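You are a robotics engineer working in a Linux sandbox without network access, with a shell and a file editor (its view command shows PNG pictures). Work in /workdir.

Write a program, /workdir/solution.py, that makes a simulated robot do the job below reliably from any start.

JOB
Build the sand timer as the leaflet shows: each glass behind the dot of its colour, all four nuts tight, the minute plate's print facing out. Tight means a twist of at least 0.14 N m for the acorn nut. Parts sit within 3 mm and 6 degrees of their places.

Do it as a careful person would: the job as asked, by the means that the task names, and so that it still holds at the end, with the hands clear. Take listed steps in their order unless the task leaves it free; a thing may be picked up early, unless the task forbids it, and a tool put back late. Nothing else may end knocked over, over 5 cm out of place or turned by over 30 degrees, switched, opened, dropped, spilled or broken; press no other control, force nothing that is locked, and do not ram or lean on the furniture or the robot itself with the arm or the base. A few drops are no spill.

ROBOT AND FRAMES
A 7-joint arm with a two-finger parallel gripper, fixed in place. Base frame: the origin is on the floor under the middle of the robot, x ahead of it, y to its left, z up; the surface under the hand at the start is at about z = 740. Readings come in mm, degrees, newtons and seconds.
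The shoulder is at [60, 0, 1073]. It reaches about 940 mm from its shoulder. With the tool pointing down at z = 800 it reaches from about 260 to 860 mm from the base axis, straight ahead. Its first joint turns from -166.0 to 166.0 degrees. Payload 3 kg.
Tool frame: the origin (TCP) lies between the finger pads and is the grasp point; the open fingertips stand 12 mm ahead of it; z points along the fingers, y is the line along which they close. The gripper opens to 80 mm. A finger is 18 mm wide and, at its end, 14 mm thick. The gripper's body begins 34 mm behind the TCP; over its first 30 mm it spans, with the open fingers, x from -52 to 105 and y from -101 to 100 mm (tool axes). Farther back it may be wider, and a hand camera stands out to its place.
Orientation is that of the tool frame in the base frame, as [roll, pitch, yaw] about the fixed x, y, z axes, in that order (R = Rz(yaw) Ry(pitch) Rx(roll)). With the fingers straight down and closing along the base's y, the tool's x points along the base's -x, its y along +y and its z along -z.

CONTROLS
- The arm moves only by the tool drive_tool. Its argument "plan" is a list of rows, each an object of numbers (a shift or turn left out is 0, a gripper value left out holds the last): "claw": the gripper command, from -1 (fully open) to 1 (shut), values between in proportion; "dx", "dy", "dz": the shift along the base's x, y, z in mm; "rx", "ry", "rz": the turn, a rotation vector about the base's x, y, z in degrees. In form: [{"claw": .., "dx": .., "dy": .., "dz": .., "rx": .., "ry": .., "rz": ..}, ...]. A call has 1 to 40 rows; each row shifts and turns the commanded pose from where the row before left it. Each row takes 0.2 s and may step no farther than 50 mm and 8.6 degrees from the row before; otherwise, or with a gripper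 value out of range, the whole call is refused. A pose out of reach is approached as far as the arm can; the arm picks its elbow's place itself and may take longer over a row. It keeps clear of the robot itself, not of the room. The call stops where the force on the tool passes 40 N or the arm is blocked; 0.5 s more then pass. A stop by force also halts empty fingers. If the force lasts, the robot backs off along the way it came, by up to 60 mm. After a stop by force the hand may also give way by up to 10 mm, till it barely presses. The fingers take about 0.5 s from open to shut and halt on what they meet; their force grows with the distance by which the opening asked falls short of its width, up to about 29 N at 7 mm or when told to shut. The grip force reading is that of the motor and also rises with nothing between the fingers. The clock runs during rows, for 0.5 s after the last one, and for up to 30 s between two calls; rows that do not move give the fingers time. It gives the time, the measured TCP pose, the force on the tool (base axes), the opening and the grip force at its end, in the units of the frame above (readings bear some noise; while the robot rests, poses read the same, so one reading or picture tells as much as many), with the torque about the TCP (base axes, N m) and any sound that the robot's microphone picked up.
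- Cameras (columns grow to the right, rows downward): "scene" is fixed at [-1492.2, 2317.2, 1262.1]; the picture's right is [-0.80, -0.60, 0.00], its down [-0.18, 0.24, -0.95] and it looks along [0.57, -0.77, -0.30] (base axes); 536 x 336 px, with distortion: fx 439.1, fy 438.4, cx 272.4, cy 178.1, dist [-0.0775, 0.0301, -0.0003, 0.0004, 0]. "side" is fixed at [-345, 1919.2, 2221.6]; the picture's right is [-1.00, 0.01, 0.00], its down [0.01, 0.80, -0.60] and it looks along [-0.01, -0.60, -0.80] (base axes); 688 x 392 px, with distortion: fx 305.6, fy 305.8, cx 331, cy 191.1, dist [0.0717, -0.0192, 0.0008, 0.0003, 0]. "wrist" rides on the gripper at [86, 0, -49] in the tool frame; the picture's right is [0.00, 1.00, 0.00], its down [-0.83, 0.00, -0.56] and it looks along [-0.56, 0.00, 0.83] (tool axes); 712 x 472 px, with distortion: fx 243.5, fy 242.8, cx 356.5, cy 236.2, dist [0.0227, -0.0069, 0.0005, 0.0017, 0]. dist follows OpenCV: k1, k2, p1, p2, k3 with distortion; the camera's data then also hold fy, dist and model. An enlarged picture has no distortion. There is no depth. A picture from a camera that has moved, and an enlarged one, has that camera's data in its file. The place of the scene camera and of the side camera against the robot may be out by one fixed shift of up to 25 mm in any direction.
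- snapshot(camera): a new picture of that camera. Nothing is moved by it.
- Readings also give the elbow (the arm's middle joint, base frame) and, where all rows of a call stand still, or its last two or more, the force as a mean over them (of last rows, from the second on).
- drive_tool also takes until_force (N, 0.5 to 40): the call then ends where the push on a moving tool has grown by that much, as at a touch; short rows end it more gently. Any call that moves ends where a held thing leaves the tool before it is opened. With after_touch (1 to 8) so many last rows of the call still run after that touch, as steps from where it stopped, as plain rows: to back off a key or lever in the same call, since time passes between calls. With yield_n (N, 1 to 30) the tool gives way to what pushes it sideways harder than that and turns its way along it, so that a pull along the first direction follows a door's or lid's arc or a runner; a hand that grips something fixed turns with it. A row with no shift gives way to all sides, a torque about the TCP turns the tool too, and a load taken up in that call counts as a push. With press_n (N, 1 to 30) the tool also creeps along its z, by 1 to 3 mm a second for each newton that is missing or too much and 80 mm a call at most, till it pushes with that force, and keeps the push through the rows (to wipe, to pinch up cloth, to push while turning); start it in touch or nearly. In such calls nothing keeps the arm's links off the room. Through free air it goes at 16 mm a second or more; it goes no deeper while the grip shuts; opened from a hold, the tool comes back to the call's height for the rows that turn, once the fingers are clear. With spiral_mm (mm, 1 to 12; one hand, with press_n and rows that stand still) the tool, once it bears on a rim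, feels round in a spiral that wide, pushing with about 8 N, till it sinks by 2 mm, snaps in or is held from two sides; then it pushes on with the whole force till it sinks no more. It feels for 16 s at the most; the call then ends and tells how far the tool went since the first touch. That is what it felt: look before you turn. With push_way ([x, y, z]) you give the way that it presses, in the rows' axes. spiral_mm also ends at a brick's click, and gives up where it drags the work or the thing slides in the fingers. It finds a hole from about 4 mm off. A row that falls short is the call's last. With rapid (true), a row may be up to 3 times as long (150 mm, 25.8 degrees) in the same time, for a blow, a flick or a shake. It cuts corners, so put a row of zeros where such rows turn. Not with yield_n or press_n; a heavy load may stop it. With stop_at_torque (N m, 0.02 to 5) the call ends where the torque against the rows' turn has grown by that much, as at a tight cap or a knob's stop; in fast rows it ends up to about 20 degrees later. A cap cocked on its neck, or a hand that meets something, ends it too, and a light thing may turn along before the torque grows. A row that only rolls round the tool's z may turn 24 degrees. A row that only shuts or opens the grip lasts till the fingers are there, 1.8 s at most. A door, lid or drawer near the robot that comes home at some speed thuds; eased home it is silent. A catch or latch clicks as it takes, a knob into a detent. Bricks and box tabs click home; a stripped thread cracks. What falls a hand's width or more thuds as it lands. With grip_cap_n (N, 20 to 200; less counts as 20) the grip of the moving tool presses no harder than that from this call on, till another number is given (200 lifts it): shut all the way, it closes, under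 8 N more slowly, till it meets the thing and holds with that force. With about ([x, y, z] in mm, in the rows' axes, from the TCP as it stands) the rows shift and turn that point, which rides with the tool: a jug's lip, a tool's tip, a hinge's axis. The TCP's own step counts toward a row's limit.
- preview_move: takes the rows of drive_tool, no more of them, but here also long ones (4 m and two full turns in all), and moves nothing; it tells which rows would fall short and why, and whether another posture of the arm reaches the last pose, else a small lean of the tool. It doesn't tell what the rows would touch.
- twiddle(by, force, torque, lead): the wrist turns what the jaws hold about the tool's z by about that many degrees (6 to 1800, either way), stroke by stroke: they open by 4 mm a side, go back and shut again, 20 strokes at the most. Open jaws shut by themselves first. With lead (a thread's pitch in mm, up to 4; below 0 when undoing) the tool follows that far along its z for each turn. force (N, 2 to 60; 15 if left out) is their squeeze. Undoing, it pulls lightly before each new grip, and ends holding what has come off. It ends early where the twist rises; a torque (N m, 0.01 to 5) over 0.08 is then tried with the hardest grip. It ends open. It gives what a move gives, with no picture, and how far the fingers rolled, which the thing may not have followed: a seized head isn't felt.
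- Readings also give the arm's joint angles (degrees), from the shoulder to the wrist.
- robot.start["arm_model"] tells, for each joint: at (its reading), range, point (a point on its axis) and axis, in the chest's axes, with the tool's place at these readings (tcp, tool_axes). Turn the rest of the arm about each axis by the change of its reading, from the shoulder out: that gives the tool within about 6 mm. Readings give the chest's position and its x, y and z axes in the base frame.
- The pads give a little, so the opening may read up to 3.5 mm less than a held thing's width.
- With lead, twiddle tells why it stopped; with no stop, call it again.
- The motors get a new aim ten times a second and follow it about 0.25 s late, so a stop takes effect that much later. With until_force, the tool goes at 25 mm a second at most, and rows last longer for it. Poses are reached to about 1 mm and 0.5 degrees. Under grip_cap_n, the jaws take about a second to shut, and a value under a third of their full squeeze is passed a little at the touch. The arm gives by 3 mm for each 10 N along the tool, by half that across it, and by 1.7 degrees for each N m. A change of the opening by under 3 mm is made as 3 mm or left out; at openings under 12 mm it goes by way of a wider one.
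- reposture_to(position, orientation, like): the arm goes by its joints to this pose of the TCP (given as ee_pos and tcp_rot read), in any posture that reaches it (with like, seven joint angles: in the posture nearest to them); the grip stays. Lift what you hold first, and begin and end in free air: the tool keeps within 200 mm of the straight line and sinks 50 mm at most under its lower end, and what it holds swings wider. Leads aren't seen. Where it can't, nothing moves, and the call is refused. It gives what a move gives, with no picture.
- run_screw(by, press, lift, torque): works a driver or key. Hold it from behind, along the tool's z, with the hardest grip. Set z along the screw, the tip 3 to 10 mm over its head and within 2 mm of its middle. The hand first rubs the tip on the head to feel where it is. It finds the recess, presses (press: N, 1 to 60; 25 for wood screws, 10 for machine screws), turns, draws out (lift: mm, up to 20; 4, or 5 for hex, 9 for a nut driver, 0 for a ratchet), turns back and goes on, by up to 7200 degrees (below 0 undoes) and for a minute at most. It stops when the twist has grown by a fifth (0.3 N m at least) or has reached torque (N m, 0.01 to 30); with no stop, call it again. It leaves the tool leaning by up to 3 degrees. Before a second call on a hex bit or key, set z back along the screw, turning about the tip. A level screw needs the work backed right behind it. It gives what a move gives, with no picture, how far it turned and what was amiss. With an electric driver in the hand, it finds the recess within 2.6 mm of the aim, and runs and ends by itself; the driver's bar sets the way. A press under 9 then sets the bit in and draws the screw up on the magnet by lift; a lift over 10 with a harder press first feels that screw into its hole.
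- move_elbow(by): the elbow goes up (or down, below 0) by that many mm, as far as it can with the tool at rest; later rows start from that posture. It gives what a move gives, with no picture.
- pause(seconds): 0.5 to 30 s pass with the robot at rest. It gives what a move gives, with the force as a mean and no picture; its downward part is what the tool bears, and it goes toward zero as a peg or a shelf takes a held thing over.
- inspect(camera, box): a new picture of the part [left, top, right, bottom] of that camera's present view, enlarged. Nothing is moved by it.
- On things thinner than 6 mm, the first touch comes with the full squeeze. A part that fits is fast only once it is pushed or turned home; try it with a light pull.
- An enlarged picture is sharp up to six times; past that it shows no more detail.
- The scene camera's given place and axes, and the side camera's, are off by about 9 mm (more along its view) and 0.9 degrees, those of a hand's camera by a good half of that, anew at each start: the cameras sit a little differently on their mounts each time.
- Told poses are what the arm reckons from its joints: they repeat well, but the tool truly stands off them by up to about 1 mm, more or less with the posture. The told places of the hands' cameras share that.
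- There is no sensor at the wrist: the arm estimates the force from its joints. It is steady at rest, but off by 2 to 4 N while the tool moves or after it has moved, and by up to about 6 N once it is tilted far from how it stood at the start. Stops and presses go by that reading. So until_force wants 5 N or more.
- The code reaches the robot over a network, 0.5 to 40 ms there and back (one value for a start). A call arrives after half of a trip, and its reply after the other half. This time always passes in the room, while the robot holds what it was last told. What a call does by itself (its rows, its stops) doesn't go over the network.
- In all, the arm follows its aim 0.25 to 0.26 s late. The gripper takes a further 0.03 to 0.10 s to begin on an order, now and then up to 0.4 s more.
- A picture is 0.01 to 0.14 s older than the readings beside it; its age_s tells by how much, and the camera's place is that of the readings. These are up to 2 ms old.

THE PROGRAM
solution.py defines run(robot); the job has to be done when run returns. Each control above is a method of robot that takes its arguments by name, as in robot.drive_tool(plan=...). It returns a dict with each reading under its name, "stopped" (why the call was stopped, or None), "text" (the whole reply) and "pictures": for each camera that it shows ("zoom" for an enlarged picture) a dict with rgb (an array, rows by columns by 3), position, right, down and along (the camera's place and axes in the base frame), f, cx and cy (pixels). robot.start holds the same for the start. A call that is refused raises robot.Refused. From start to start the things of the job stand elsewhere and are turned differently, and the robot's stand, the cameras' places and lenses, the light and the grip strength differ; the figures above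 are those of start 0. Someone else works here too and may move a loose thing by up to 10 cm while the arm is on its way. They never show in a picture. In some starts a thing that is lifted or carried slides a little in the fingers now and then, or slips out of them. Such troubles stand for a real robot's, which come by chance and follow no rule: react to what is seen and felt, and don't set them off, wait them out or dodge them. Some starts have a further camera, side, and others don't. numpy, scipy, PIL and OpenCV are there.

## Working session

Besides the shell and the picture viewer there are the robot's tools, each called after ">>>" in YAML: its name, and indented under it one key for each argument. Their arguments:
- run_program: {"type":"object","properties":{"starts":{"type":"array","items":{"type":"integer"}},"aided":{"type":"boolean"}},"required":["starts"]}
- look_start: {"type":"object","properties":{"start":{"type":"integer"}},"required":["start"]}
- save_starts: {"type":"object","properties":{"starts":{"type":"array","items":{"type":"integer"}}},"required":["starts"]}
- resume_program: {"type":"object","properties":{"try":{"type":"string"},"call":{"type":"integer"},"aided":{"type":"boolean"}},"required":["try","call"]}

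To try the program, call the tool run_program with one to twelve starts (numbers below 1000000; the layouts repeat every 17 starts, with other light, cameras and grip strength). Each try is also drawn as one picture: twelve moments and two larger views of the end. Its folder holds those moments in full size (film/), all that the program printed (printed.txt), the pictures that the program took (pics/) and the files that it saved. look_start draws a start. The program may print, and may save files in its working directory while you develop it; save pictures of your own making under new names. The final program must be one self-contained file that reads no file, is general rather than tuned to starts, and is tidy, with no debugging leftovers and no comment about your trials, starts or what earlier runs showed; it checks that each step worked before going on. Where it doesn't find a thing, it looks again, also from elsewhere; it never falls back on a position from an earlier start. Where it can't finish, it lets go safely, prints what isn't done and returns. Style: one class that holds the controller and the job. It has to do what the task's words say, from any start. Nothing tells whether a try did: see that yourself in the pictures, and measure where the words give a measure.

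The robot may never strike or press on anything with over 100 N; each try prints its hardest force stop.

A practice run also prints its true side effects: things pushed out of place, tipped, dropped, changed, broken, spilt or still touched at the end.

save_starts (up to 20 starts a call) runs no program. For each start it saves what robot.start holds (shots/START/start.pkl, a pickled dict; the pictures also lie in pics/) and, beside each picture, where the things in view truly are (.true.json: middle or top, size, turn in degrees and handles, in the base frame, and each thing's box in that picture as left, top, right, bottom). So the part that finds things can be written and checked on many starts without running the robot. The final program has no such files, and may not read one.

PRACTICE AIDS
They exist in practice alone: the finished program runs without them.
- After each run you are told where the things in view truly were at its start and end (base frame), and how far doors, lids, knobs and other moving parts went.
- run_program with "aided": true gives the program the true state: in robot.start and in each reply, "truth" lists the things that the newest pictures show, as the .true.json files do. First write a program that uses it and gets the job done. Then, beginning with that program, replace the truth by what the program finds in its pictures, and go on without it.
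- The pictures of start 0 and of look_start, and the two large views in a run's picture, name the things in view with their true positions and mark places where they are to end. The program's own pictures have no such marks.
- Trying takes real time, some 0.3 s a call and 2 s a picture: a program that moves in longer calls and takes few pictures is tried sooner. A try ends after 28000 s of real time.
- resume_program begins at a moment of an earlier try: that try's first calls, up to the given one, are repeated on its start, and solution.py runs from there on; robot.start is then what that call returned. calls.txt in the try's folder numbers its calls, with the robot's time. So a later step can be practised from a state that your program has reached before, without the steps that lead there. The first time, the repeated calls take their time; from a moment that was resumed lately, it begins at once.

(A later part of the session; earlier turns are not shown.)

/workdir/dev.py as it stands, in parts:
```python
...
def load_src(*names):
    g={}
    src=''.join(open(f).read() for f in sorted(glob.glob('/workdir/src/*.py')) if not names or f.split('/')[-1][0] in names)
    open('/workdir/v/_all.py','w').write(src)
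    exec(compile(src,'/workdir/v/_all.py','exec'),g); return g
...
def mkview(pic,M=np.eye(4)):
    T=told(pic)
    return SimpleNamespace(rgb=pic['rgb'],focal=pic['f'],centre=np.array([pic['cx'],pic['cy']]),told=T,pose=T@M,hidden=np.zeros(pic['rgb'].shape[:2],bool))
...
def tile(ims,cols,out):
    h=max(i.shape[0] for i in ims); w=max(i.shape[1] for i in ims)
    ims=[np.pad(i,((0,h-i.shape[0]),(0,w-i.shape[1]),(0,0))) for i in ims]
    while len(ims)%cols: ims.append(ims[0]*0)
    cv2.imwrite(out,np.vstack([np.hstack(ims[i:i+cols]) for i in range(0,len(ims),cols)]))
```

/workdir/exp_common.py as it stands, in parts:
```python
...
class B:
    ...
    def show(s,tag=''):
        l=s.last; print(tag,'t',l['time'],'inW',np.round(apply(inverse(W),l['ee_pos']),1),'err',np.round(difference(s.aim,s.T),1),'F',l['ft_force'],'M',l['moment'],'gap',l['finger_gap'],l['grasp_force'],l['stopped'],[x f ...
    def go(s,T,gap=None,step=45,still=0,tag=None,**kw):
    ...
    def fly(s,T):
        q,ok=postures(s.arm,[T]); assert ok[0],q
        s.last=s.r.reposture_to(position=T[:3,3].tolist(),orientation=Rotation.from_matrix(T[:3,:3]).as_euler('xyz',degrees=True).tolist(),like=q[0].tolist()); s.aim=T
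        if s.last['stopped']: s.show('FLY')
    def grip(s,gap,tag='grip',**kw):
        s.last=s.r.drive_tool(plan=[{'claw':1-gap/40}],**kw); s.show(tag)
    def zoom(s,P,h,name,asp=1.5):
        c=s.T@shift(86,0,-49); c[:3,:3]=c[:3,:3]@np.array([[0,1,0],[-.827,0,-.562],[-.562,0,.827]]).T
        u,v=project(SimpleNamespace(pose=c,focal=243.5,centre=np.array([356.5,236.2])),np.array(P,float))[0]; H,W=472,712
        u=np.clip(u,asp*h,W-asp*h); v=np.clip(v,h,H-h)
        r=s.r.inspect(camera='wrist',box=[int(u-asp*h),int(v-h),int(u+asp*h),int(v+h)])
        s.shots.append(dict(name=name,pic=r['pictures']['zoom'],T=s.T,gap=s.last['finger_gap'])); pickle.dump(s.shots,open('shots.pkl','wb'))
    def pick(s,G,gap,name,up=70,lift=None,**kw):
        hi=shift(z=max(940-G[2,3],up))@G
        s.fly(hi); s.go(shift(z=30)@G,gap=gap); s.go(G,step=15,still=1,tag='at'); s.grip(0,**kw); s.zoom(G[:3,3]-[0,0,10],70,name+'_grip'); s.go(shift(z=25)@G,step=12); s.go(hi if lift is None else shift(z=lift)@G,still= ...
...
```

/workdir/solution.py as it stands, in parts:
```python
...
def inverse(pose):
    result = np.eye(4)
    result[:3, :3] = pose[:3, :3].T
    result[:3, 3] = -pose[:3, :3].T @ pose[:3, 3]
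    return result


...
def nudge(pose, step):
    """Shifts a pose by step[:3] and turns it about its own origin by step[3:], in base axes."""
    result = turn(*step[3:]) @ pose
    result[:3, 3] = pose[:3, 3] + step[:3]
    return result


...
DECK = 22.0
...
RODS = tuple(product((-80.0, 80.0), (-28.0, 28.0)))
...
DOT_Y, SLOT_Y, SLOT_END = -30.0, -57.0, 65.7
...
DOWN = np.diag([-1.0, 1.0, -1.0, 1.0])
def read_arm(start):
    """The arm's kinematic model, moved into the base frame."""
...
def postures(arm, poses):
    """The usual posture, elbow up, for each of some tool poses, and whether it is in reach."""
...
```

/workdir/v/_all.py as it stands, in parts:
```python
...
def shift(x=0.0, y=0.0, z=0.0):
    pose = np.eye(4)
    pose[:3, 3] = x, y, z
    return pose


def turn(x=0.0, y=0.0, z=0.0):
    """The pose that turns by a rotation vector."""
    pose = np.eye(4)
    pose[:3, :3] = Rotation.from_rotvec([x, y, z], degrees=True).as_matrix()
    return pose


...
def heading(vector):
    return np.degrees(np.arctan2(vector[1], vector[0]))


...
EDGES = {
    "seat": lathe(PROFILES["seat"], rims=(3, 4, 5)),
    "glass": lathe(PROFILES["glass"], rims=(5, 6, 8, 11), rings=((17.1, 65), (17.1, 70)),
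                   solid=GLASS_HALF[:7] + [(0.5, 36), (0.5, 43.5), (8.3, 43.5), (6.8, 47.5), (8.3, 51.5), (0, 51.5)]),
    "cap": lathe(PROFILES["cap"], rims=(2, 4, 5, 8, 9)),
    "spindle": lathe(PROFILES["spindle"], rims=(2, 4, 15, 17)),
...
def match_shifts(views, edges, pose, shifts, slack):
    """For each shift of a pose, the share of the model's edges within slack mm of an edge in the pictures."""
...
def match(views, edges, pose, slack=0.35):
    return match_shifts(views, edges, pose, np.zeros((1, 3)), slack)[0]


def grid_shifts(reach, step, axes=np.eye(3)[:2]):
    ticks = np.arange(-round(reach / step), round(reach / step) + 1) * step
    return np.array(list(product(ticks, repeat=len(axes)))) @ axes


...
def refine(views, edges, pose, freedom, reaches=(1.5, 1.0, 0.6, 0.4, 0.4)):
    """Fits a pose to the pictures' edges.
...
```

View /workdir/v/a.png

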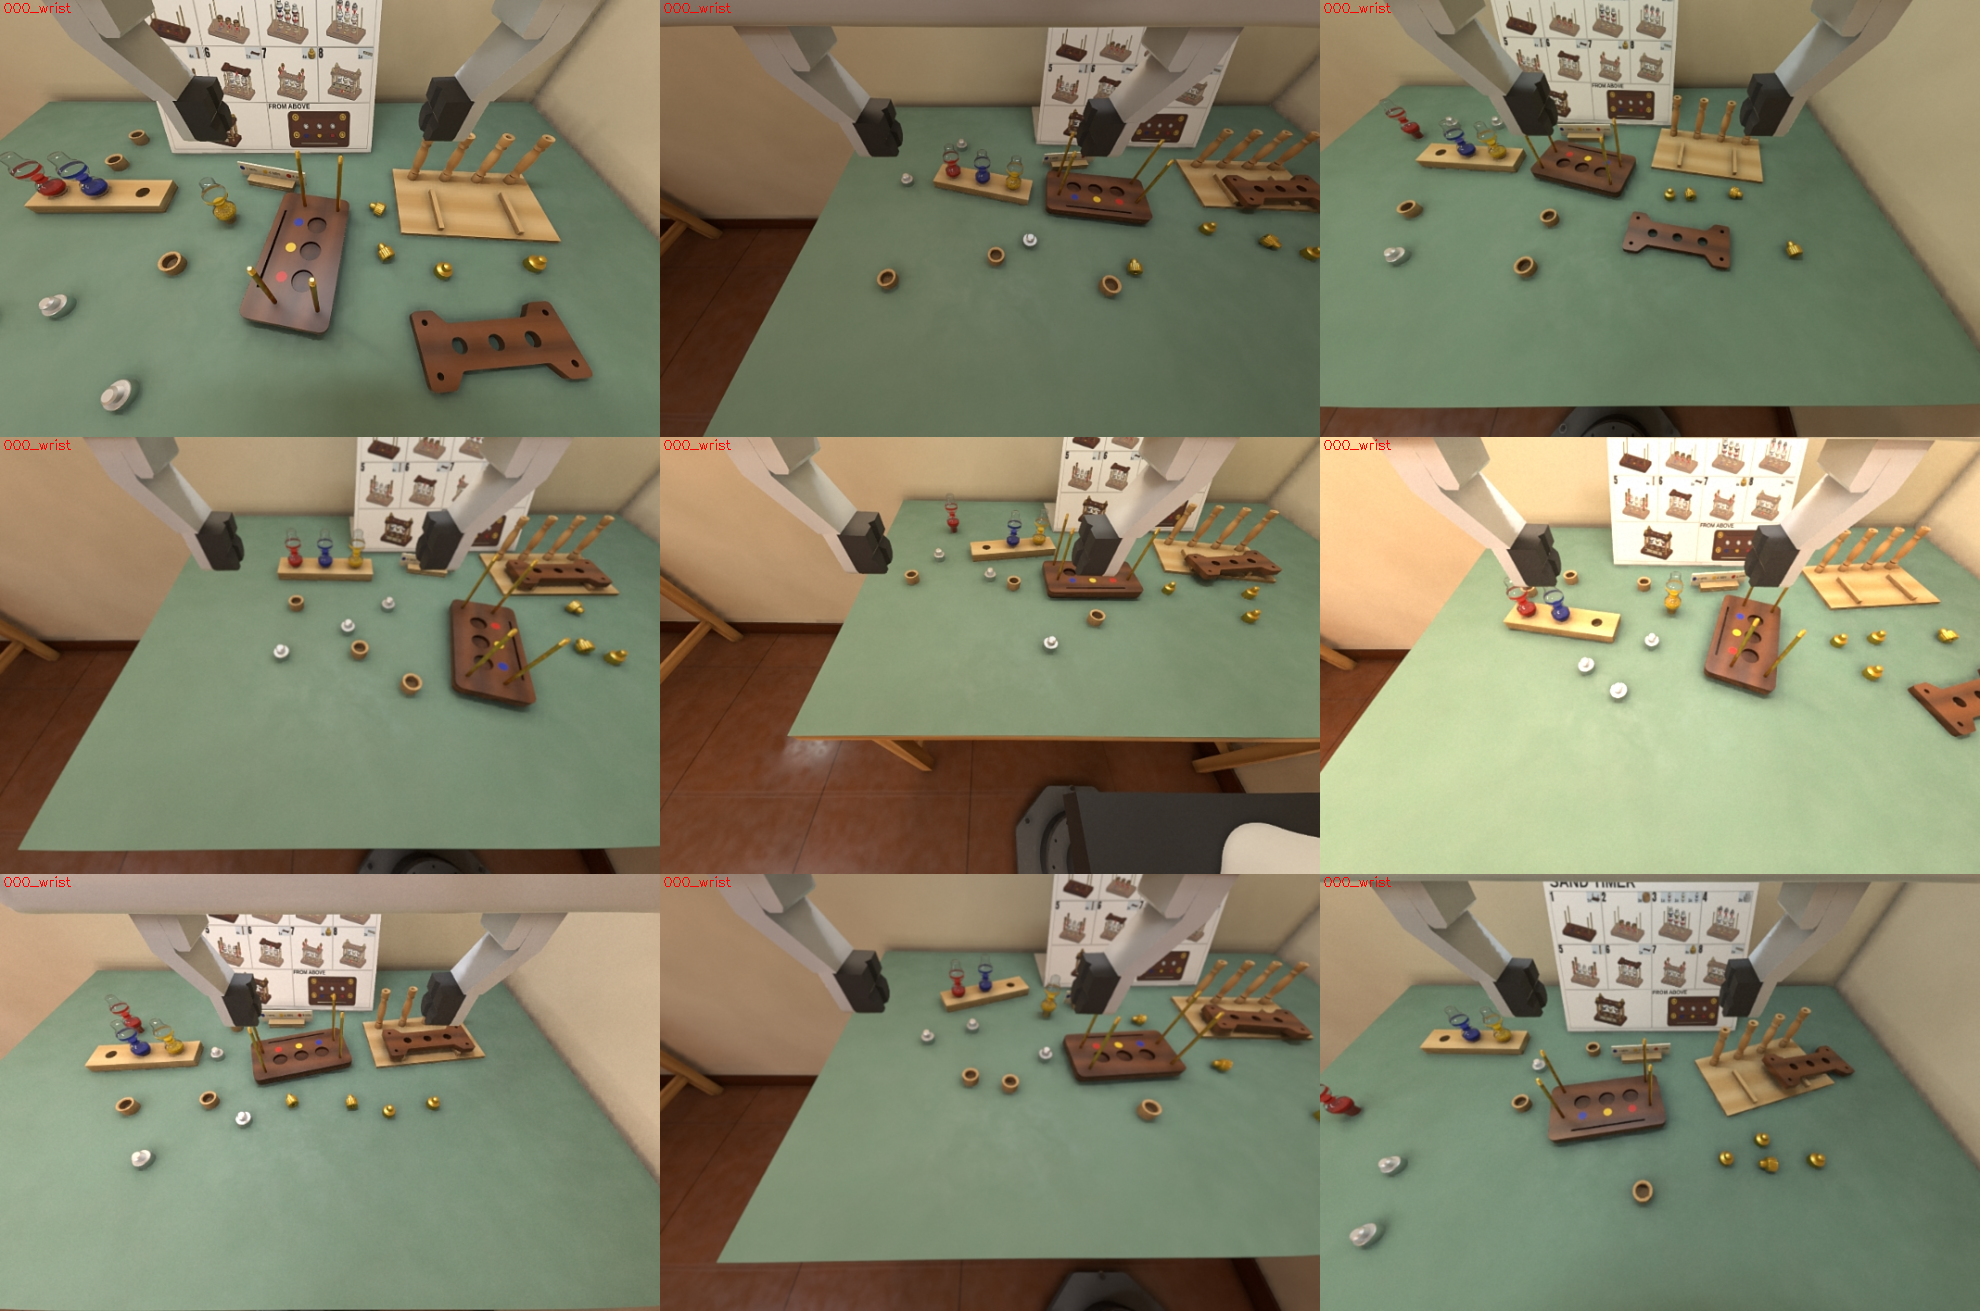

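View /workdir/v/b.png

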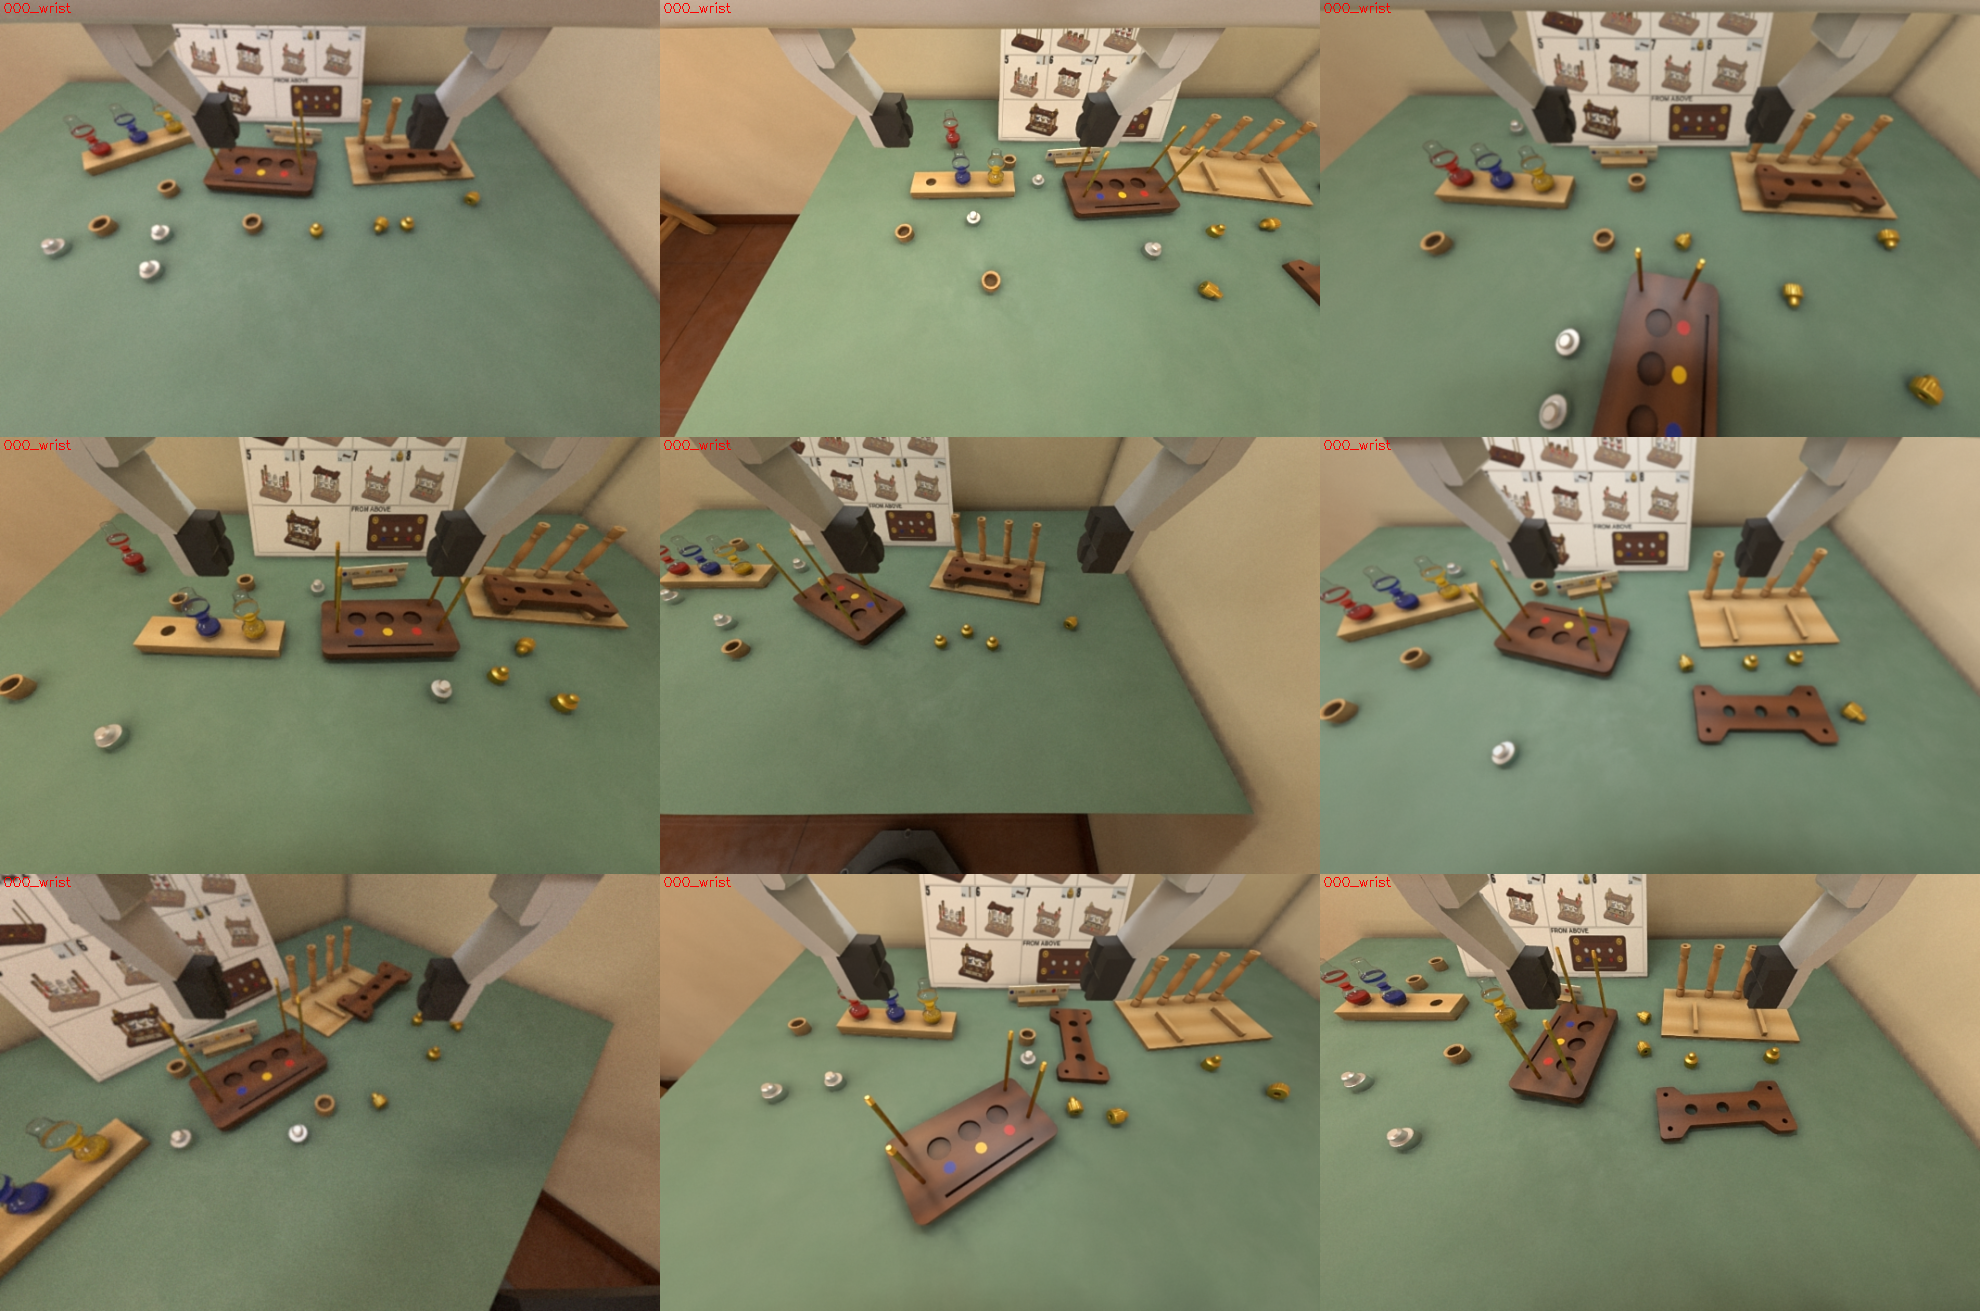

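```bash
cd /workdir && cat m5.py m6.py && python - <<'E'
import pickle,json
for s in (0,17,34):
    t={}
    for c in ('scene','side','wrist'):
        for x in json.load(open(f'/workdir/shots/{s}/pics/000_{c}.true.json'))['things']: t[(x['name'],tuple(x['centre']))]=x['yaw']
    print(s,sorted(t.items())[:30])
sh=pickle.load(open('/workdir/runs/006_start0/shots.pkl','rb'))
for s in sh: print(s.get('name'),s['pic']['f'],s['pic']['position'])
E
```

```text
from dev import *
g=load_src(); globals().update({k:v for k,v in g.items() if k[0]!='_'})
S=pickle.load(open('runs/006_start0/shots.pkl','rb'))['shots']
M,W=pickle.load(open('v/cal1.pkl','rb'))
by=lambda n:[mkview(s['pic'],M) for s in S if s['name']==n]
ims=[]
import time
for n,k,P in [('cork','seat',shift(575,134,740)),('cap','cap',shift(518,261,740)),('nut','nut',shift(562,-262,740)),('spindle','spindle',shift(748,-317,748)),('yellow','glass',shift(660,74,740)),('top','top',shift(470,-298,740)@turn(z=94))]:
    V=by(n)[-2:] if n!='yellow' else by(n)[:2]; t=time.time()
    P2=refine(V,EDGES[k],P,np.eye(6)*2)
    print(n,np.round(difference(P,P2),2),[round(match([v],EDGES[k],P2),2) for v in V],[np.round(difference(P,refine([v],EDGES[k],P2,np.eye(6)[:3]*2))[:3],2) for v in V],time.time()-t)
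    for v in V:
        im=overlay(g,v,EDGES[k],P2); px=outline(v,EDGES[k],P2)[1]; c=int(np.clip(px[:,0].mean(),178,712-178)); ims.append(im[:,c-178:c+178])
tile(ims,4,'v/a.png')
from dev import *
g=load_src(); globals().update({k:v for k,v in g.items() if k[0]!='_'})
import time
st=pickle.load(open('shots/0/start.pkl','rb')); arm=read_arm(st)
for r in (300,500,700,800,830,860,880,888):
    P=[shift(60+r,0,757)@turn(y=-t)@turn(z=180)@DOWN for t in range(-40,61,10)]
    t=time.time(); q,ok=postures(arm,P); print(r,ok*1,np.round(q[:,5]),round(time.time()-t,3))
P=[shift(600,0,780)@turn(z=y)@turn(y=-t)@DOWN for t in (45,) for y in range(0,360,30)]
q,ok=postures(arm,P); print(np.c_[np.round(q),ok])
P=[shift(600,0,780)@turn(z=y)@turn(y=-t)@DOWN for t in range(-50,50,5) for y in range(0,360,15)]
t=time.time();q,ok=postures(arm,P); print(ok.reshape(20,24)*1,time.time()-t)
0 [(('blue sand glass', (705.0, 300.0, 793.0)), 90.0), (('cork seat', (575.0, 134.0, 750.0)), 59.0), (('cork seat', (791.0, 323.0, 750.0)), 147.0), (('cork seat', (870.0, 317.0, 750.0)), 102.0), (('minute plate', (750.0, 11.0, 761.0)), -104.0), (('red sand glass', (705.0, 370.0, 793.0)), 90.0), (('spindle', (740.0, -436.0, 796.0)), 86.0), (('spindle', (744.0, -376.0, 796.0)), 86.0), (('spindle', (748.0, -317.0, 796.0)), 86.0), (('spindle', (752.0, -257.0, 796.0)), 86.0), (('steel cap', (424.0, 133.0, 753.0)), -48.0), (('steel cap', (498.0, 351.0, 753.0)), -31.0), (('steel cap', (518.0, 261.0, 753.0)), -25.0), (('timer base', (591.0, -55.0, 808.0)), 169.0), (('timer top', (470.0, -298.0, 746.0)), 94.0), (('yellow sand glass', (660.0, 74.0, 787.0)), 147.0)]
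17 [(('blue sand glass', (705.0, 300.0, 793.0)), 90.0), (('cork seat', (575.0, 134.0, 750.0)), 59.0), (('cork seat', (791.0, 323.0, 750.0)), 147.0), (('cork seat', (870.0, 317.0, 750.0)), 102.0), (('minute plate', (750.0, 11.0, 761.0)), -104.0), (('red sand glass', (705.0, 370.0, 793.0)), 90.0), (('spindle', (740.0, -436.0, 796.0)), 86.0), (('spindle', (744.0, -376.0, 796.0)), 86.0), (('spindle', (748.0, -317.0, 796.0)), 86.0), (('spindle', (752.0, -257.0, 796.0)), 86.0), (('steel cap', (424.0, 133.0, 753.0)), -48.0), (('steel cap', (498.0, 351.0, 753.0)), -31.0), (('steel cap', (518.0, 261.0, 753.0)), -25.0), (('timer base', (591.0, -55.0, 808.0)), 169.0), (('timer top', (470.0, -298.0, 746.0)), 94.0), (('yellow sand glass', (660.0, 74.0, 787.0)), 147.0)]
34 [(('blue sand glass', (705.0, 300.0, 793.0)), 90.0), (('cork seat', (575.0, 134.0, 750.0)), 59.0), (('cork seat', (791.0, 323.0, 750.0)), 147.0), (('cork seat', (870.0, 317.0, 750.0)), 102.0), (('minute plate', (750.0, 11.0, 761.0)), -104.0), (('red sand glass', (705.0, 370.0, 793.0)), 90.0), (('spindle', (740.0, -436.0, 796.0)), 86.0), (('spindle', (744.0, -376.0, 796.0)), 86.0), (('spindle', (748.0, -317.0, 796.0)), 86.0), (('spindle', (752.0, -257.0, 796.0)), 86.0), (('steel cap', (424.0, 133.0, 753.0)), -48.0), (('steel cap', (498.0, 351.0, 753.0)), -31.0), (('steel cap', (518.0, 261.0, 753.0)), -25.0), (('timer base', (591.0, -55.0, 808.0)), 169.0), (('timer top', (470.0, -298.0, 746.0)), 94.0), (('yellow sand glass', (660.0, 74.0, 787.0)), 147.0)]Traceback (most recent call last):
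  File "<stdin>", line 8, in <module>
AttributeError: 'str' object has no attribute 'get'
```

```bash
cd /workdir && cat > m7.py <<'E'
from dev import *
g=load_src(); globals().update({k:v for k,v in g.items() if k[0]!='_'})
S=pickle.load(open('runs/006_start0/shots.pkl','rb'))['shots']
M,W=pickle.load(open('v/cal1.pkl','rb'))
print([(i,s['name'],round(s['pic']['f'])) for i,s in enumerate(S)])
S7=pickle.load(open('runs/007_start0/shots.pkl','rb'))
V=[mkview(s['pic'],M) for s in S7 if s['name'] in('base','spindle_in','glass_in')]+[mkview(s['pic'],M) for s in S if s['name'] in ('lying','nut2','nutl')]
ims=[]
for (x,y) in [(673,-158),(595,-180),(562,-262),(575,-390)]:
    best=None
    for a in list(range(0,360,15))+[None]:
        P=shift(x,y,740) if a is None else shift(x,y,751)@turn(z=a)@turn(y=90)@shift(z=-11)
        sh=grid_shifts(30,2); sc=match_shifts(V,EDGES['nut'],P,sh,1.0); i=sc.argmax()
        if best is None or sc[i]>best[0]: best=(sc[i],a,shift(*sh[i])@P)
    P=refine(V,EDGES['nut'],best[2],np.eye(6)*[2,2,1,3,3,5])
    print(best[:2],P[:3,3].round(1),P[:3,2].round(3),heading(P[:3,2]),match(V,EDGES['nut'],P))
for s in S:
    if 'plate' in s['name'] or 'ly' in s['name']: ims.append(s['pic']['rgb'][::-1,::-1,::-1])
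tile(ims,2,'v/a.png')
E
python m7.py
```

```text
[(0, 'fingerA', 1451), (1, 'fingerB', 1454), (2, 'base', 526), (3, 'base', 526), (4, 'base', 526), (5, 'base', 526), (6, 'base', 526), (7, 'base', 526), (8, 'base', 526), (9, 'base', 526), (10, 'base', 526), (11, 'top', 446), (12, 'top', 446), (13, 'top', 446), (14, 'spindle', 1053), (15, 'nut', 1282), (16, 'nut', 1447), (17, 'nut', 1444), (18, 'spindle', 1442), (19, 'cap', 1444), (20, 'cap', 1446), (21, 'cork', 1442), (22, 'cork', 1442), (23, 'yellow', 826), (24, 'yellow', 824), (25, 'plate', 826)]
(np.float64(0.7709581424604279), 60) [ 670.6 -189.6  750.7] [0.536 0.844 0.016] 57.59121180083794 0.8033422780039572
(np.float64(0.6397810170367643), 30) [ 582.3 -184.9  750.4] [0.916 0.4   0.029] 23.56351697652733 0.7863239159129852
(np.float64(0.855543100929885), None) [ 562.6 -261.2  740.4] [-0.005 -0.02   1.   ] -103.76739875452867 0.9130304547706445
(np.float64(0.0), 0) [ 534. -420.  751.] [1. 0. 0.] 0.0 0.0
```

View /workdir/v/a.png

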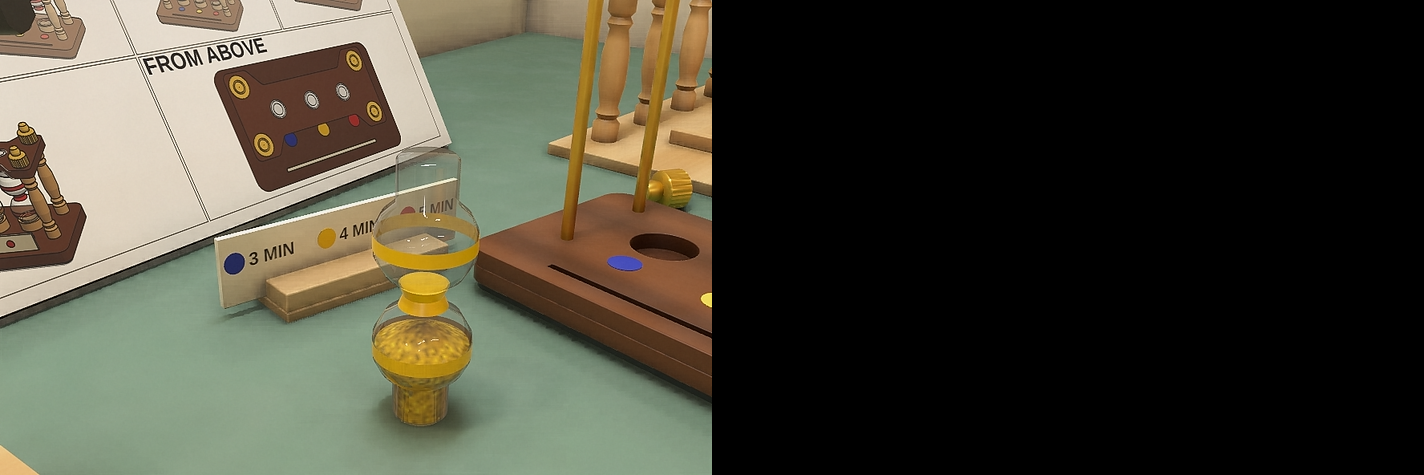

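```bash
cd /workdir && cat > exp8.py <<'E'
def tilted(x,y,z,yaw,tilt):
    # tilt>0: box low (hand leans to the box side); yaw = heading of tool x
    return shift(x,y,z)@turn(z=yaw+180)@DOWN@turn(y=tilt)
def put(b,P,gap,name,above=25,hi=130,press=4,out=70,force=6):
    b.fly(shift(z=hi)@P); b.go(shift(z=above)@P,still=1); b.go(shift(z=above-8)@P,step=3,still=1,tag=name+' over')
    b.go(shift(z=-press)@P,step=1.5,until_force=force,tag=name+' down')
    if gap: b.grip(gap); b.go(shift(z=out)@P); b.zoom(P[:3,3]-[0,0,15],80,name+'_in')
def e1(b):
    b.pick(shift(575.1,134.3,763)@turn(z=100)@DOWN,50,'seat')
    put(b,W@shift(0,0,14+23)@turn(z=180)@DOWN,45,'seat',hi=170,out=150)
    b.pick(shift(660.6,73.5,740+94)@DOWN,40,'glass',lift=150)
    put(b,W@shift(0,0,19+94)@turn(z=180)@DOWN,40,'glass',above=28)
    b.pick(shift(518.4,261.4,755)@DOWN,45,'cap')
    put(b,W@shift(0,0,102+15)@turn(z=180)@DOWN,45,'cap',hi=90)
    for (x,y),(u,v) in zip([(752.3,-256.7),(748.1,-316.5),(743.9,-376.4),(739.7,-436.2)],RODS):
        b.pick(shift(x,y,748+94)@turn(z=-4)@DOWN,34,'spindle',lift=150)
        P=W@shift(u,v,22+94)@turn(z=180)@DOWN
        b.fly(shift(z=140)@P); b.go(shift(z=120)@P,still=1); b.go(shift(z=100)@P,step=1.5,until_force=6,tag='enter'); b.go(shift(z=8)@P,step=5,until_force=8,tag='slide'); b.go(shift(z=-4)@P,step=1.5,until_force=6,tag='final'); b.grip(34); b.go(shift(z=90)@P)
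    b.pick(shift(470,-298,753.5)@turn(z=94)@DOWN,70,'top')
    b.zoom(b.T[:3,3],236,'top_wide')
    P=W@shift(0,0,118+13.5)@turn(z=180)@DOWN
    put(b,P,70,'top',above=32,hi=80,force=8)
    b.pick(shift(562.6,-261.2,754)@turn(z=0)@DOWN,40,'nut')
    P=W@shift(80,28,130+14)@turn(z=180)@DOWN
    put(b,P,0,'nut',above=22,hi=70,press=0)
    b.zoom(b.T[:3,3]-[0,0,10],60,'nut_on')
    for k in range(5):
        b.last=b.r.twiddle(by=720 if k<1 else 1800,force=15,torque=0.2,lead=1.0); b.aim=b.T; b.show('twiddle'); print(b.last['tcp_rot'],b.last['joint angles']); b.zoom(b.T[:3,3]-[0,0,10],60,'nut_tw')
    b.go(shift(z=60)@b.T); b.zoom(W[:3,3]+[0,0,100],120,'done')
def e2(b):
    a=23.6; c=np.array([582.3,-184.9])+7*np.array([np.cos(np.radians(a)),np.sin(np.radians(a))])
    G=tilted(*c,753.5,a+180,0)
    b.pick(G,40,'lying')
    P=tilted(400,-50,753.5,0,0)
    put(b,P,40,'lay',hi=120,press=0,above=20)
    G=tilted(400-5,-50,756,0,50); print(G.round(2))
    b.fly(shift(z=120)@G); b.go(shift(z=25)@G); b.go(G,step=4,until_force=8,tag='at'); b.zoom(G[:3,3],60,'tilt_at'); b.grip(0); b.zoom(G[:3,3],60,'tilt_grip'); b.go(shift(z=100)@G,still=1); b.zoom(b.T[:3,3],60,'tilt_held')
    P=tilted(400,-50,756,0,-25)
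    b.go(shift(z=100)@P,still=1,tag='turned'); b.zoom(b.T[:3,3],60,'turned')
    b.go(shift(z=15)@P); b.go(shift(z=-4)@P,step=1.5,until_force=6,tag='down'); b.zoom(b.T[:3,3],60,'down'); b.grip(40); b.zoom(b.T[:3,3],60,'released'); b.go(shift(z=60)@P,still=1); b.zoom([400,-50,750],60,'after')
    # limits of tilt above the table
    for t in (-35,-45,60,70):
        P=tilted(400,100,740,0,t)
        b.fly(shift(z=130)@P); b.go(shift(z=70)@P); b.go(shift(z=5)@P,step=2,until_force=6,tag='floor %d'%t); b.go(shift(z=130)@P)
    for t in (30,45,60):
        P=tilted(400,100,740,0,0)@turn(x=t)
        b.fly(shift(z=160)@P); b.go(shift(z=110)@P); b.go(shift(z=5)@P,step=2,until_force=6,tag='roll %d'%t); b.go(shift(z=160)@P)
def e3(b):
    b.pick(shift(660.6,73.5,740+94)@DOWN,40,'glass',lift=150)
    put(b,shift(400,300,834)@DOWN,40,'aside')
    L=shift(750,11,745)@turn(z=-104)
    G=L@tilted(-60,0,29,0,30)
    b.fly(shift(z=200)@G); b.go(shift(z=100)@G,gap=20,still=1); b.zoom(L[:3,3],100,'plate'); b.go(G,step=4,until_force=7,tag='at'); b.grip(0); b.zoom(b.T[:3,3],100,'plate_grip')
    b.go(shift(z=30)@G,step=5,still=1,tag='lift'); b.zoom(b.T[:3,3],100,'plate_held'); b.go(shift(z=170)@G,still=1); b.zoom(b.T[:3,3],150,'plate_held')
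    hold=inverse(L)@G
    S=W@shift(-SLOT_END,SLOT_Y,DECK+1)@turn(y=5)@shift(25,0,0)
    P=S@hold
    b.fly(shift(z=150)@P); b.go(shift(z=15)@P,step=20,still=1,tag='over'); b.zoom(S[:3,3]+[-30,0,10],120,'over')
    b.go(shift(z=-8)@P,step=1,until_force=5,tag='down'); b.zoom(S[:3,3]+[-30,0,10],120,'down'); b.grip(16); b.zoom(S[:3,3]+[-30,0,10],120,'released')
    T=b.T; b.go(T@shift(z=-40),step=10,still=1); b.zoom(S[:3,3]+[-30,0,10],120,'left')
    Q=W@tilted(-125,SLOT_Y,42,0,25)
    b.go(W@tilted(-135,SLOT_Y,80,0,25),gap=0,still=3); b.go(Q,step=10,still=1,tag='behind')
    for x in (-105,-90,-80,-74):
        b.go(W@tilted(x,SLOT_Y,42,0,25),step=2,until_force=7,tag='push'); b.zoom(S[:3,3]+[-30,0,10],120,'push')
    b.go(W@tilted(-110,SLOT_Y,70,0,25)); b.go(W@tilted(-110,SLOT_Y,200,0,25),still=1); b.zoom(S[:3,3]+[-30,0,10],100,'end')
def e4(b):
    b.pick(shift(575.1,134.3,763)@turn(z=100)@DOWN,50,'seat')
    P=W@shift(0,0,14+23)@turn(z=180)@DOWN
    b.fly(shift(z=170)@P)
    for o in [(2,0,0),(0,3,0),(-2,-2,0)]:
        H=nudge(P,np.r_[W[:3,:3]@o,0,0,0])
        b.go(shift(z=14)@H,still=1); b.go(shift(z=-4)@H,step=1.5,until_force=5,tag='rim')
        b.last=b.r.drive_tool(plan=[{'dx':0}]*5,press_n=8,spiral_mm=4); b.aim=b.T; b.show('spiral'); b.zoom(b.T[:3,3]-[0,0,10],70,'spiral')
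        b.go(shift(z=20)@b.T,step=10)
    for o in [(1.5,0,0),(0,2,0)]:
        H=nudge(P,np.r_[W[:3,:3]@o,0,0,0])
        b.go(shift(z=10)@H,still=1)
        b.last=b.r.drive_tool(plan=[{'dz':-1.5}]*8,yield_n=2); b.aim=b.T; b.show('yield')
        b.go(shift(z=20)@b.T,step=10)
    put(b,P,45,'seat',hi=170,out=170)
    G=W@shift(80,0,125)@turn(z=180)@DOWN
    b.go(shift(z=40)@G,gap=80); b.go(G,step=10,still=1); b.grip(0); b.zoom(b.T[:3,3],100,'rods')
    b.go(shift(-100,0,0)@G,step=10,still=2,tag='drag'); b.zoom(b.T[:3,3],200,'dragged')
    H=nudge(shift(-100,0,0)@G,[0,0,0,0,0,-35]); b.go(H,still=2,tag='turn');  b.go(shift(z=15)@H,step=5,still=3,tag='lift'); b.zoom(b.T[:3,3],200,'lifted'); b.go(H,step=3,still=1,tag='down'); b.grip(80); b.go(shift(z=100)@H,still=1); b.zoom(b.T[:3,3],236,'end')
def run(robot):
    b=B(robot)
    {522:e1,391:e2,397:e3,450:e4}[min((522,391,397,450),key=lambda x:abs(x+.4-robot.start['ee_pos'][0]))](b)
E
cat src/[abcde]_*.py exp_common.py exp8.py > solution.py
sed -i "s/l\['stopped'\],\[x/(l['stopped'] or '')[:40],[x/" solution.py exp_common.py
python - <<'E'
import pickle,numpy as np
g={}; exec(open('/workdir/solution.py').read(),g); globals().update(g)
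arm=read_arm(pickle.load(open('/workdir/shots/0/start.pkl','rb')))
print(tilted(400,-50,756,0,50).round(2))
L=shift(750,11,745)@turn(z=-104); G=L@tilted(-60,0,29,0,30); S=W@shift(-SLOT_END,SLOT_Y,DECK+1)@turn(y=5)@shift(25,0,0); P=S@inverse(L)@G
print((inverse(W)@P).round(2))
q,ok=postures(arm,[tilted(400,-50,756,0,50),tilted(400,-50,756,0,-25),G,shift(z=200)@G,P,shift(z=150)@P,W@tilted(-135,SLOT_Y,80,0,25),tilted(400,100,870,0,-45),tilted(400,100,870,0,70),tilted(400,100,900,0,0)@turn(x=60),tilted(588,-182,940,203,0)]); print(q.round(),ok,arm.limits)
E
```

```text
[[ 6.40e-01 -0.00e+00  7.70e-01  4.00e+02]
 [-0.00e+00 -1.00e+00 -0.00e+00 -5.00e+01]
 [ 7.70e-01  0.00e+00 -6.40e-01  7.56e+02]
 [ 0.00e+00  0.00e+00  0.00e+00  1.00e+00]]
[[  0.91  -0.     0.42 -98.04]
 [ -0.    -1.    -0.   -57.  ]
 [  0.42   0.    -0.91  54.94]
 [  0.     0.     0.     1.  ]]
[[  -5.   59.   -7.  161.  -11.  -90. -181.]
 [  -7.   21.   -0.  147.   -5.   37. -183.]
 [  14.   60.   -3.   68.  -27.   68.  -50.]
 [  14.   44.   -2.   69.  -26.   83.  -57.]
 [  -4.   51.    0.   79.    3.   74.    6.]
 [  -4.   39.    0.   77.    3.   88.    7.]
 [  -4.   57.    0.   64.    3.   83.    6.]
 [  12.   14.    0.  133.    9.   77. -173.]
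 [ -43. -110.  128.  179.   -3.  -57.  -49.]
 [  -8.   -1.    0.  158.   71.   66.  116.]
 [ -19.   12.    0.  124.    0.   44.  -42.]] [False  True  True  True  True  True  True  True False  True  True] [[-164.  -99. -164.    6. -164.  -33. -209.]
 [ 164.   99.  164.  174.  164.  179.  119.]]
```

```bash
cd /workdir && python - <<'E'
s=open('exp8.py').read()
s=s.replace("P=tilted(400,-50,753.5,0,0)","P=tilted(400,-70,753.5,270,0)").replace("G=tilted(400-5,-50,756,0,50); print(G.round(2))","G=tilted(400,-70+5,756,270,50)").replace("P=tilted(400,-50,756,0,-25)","P=tilted(400,-50,756,270,-25)")
s=s.replace("tilted(400,","tilted(365,").replace("[400,-50,750]","[365,-50,750]").replace("P=tilted(365,100,740,0,t)","P=tilted(365,-50,740,270,t)").replace("P=tilted(365,100,740,0,0)@turn(x=t)","P=tilted(365,-50,740,180,0)@turn(x=-t)")
open('exp8.py','w').write(s)
E
cat src/[abcde]_*.py exp_common.py exp8.py > solution.py
python - <<'E'
import pickle,numpy as np
g={}; exec(open('/workdir/solution.py').read(),g); globals().update(g)
arm=read_arm(pickle.load(open('/workdir/shots/0/start.pkl','rb')))
P=[tilted(365,-50,z,270,t) for z in (756,870) for t in (-45,-25,0,50,70)]+[tilted(365,-50,z,180,0)@turn(x=-t) for z in(780,900) for t in (30,60)]
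q,ok=postures(arm,P); print(q.round(),ok); print(P[-1].round(2))
E
```

```text
[[ -27.   22.    3.  151.   59.   47. -171.]
 [ -14.   16.    2.  158.   65.   26. -166.]
 [  -9.   17.   -0.  168.   -0.   -5.  -99.]
 [  12.   22.   -2.  154.  -77.   50.   -5.]
 [  25.   33.   -4.  147.  -68.   68.   -1.]
 [ -28.   -2.    0.  158.   47.   59. -155.]
 [ -16.  -11.   -1.  166.   39.   40. -140.]
 [  -9.  -15.    0.  173.   -0.   23.  -99.]
 [  12.   -4.    0.  163.  -63.   57.  -24.]
 [  23.    9.   -1.  157.  -64.   76.  -14.]
 [ -18.   12.    2.  159.   59.   34.  -73.]
 [ -35.   25.    2.  147.   53.   64.  -81.]
 [ -20.  -15.   -1.  164.   38.   49.  -50.]
 [ -35.    2.    0.  153.   47.   76.  -69.]] [ True  True  True  True  True  True  True False  True  True  True  True
  True  True]
[[-1.00e+00  0.00e+00  0.00e+00  3.65e+02]
 [ 0.00e+00  5.00e-01  8.70e-01 -5.00e+01]
 [ 0.00e+00  8.70e-01 -5.00e-01  9.00e+02]
 [ 0.00e+00  0.00e+00  0.00e+00  1.00e+00]]
```

```bash
cd /workdir && sed -i 's/tilted(365,-70+5/tilted(378,-210+5/; s/tilted(365,-70/tilted(378,-210/; s/tilted(365,-50/tilted(378,-190/g; s/\[365,-50,750\]/[378,-190,750]/' exp8.py && cat src/[abcde]_*.py exp_common.py exp8.py > solution.py
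```

```text
(no output)
```

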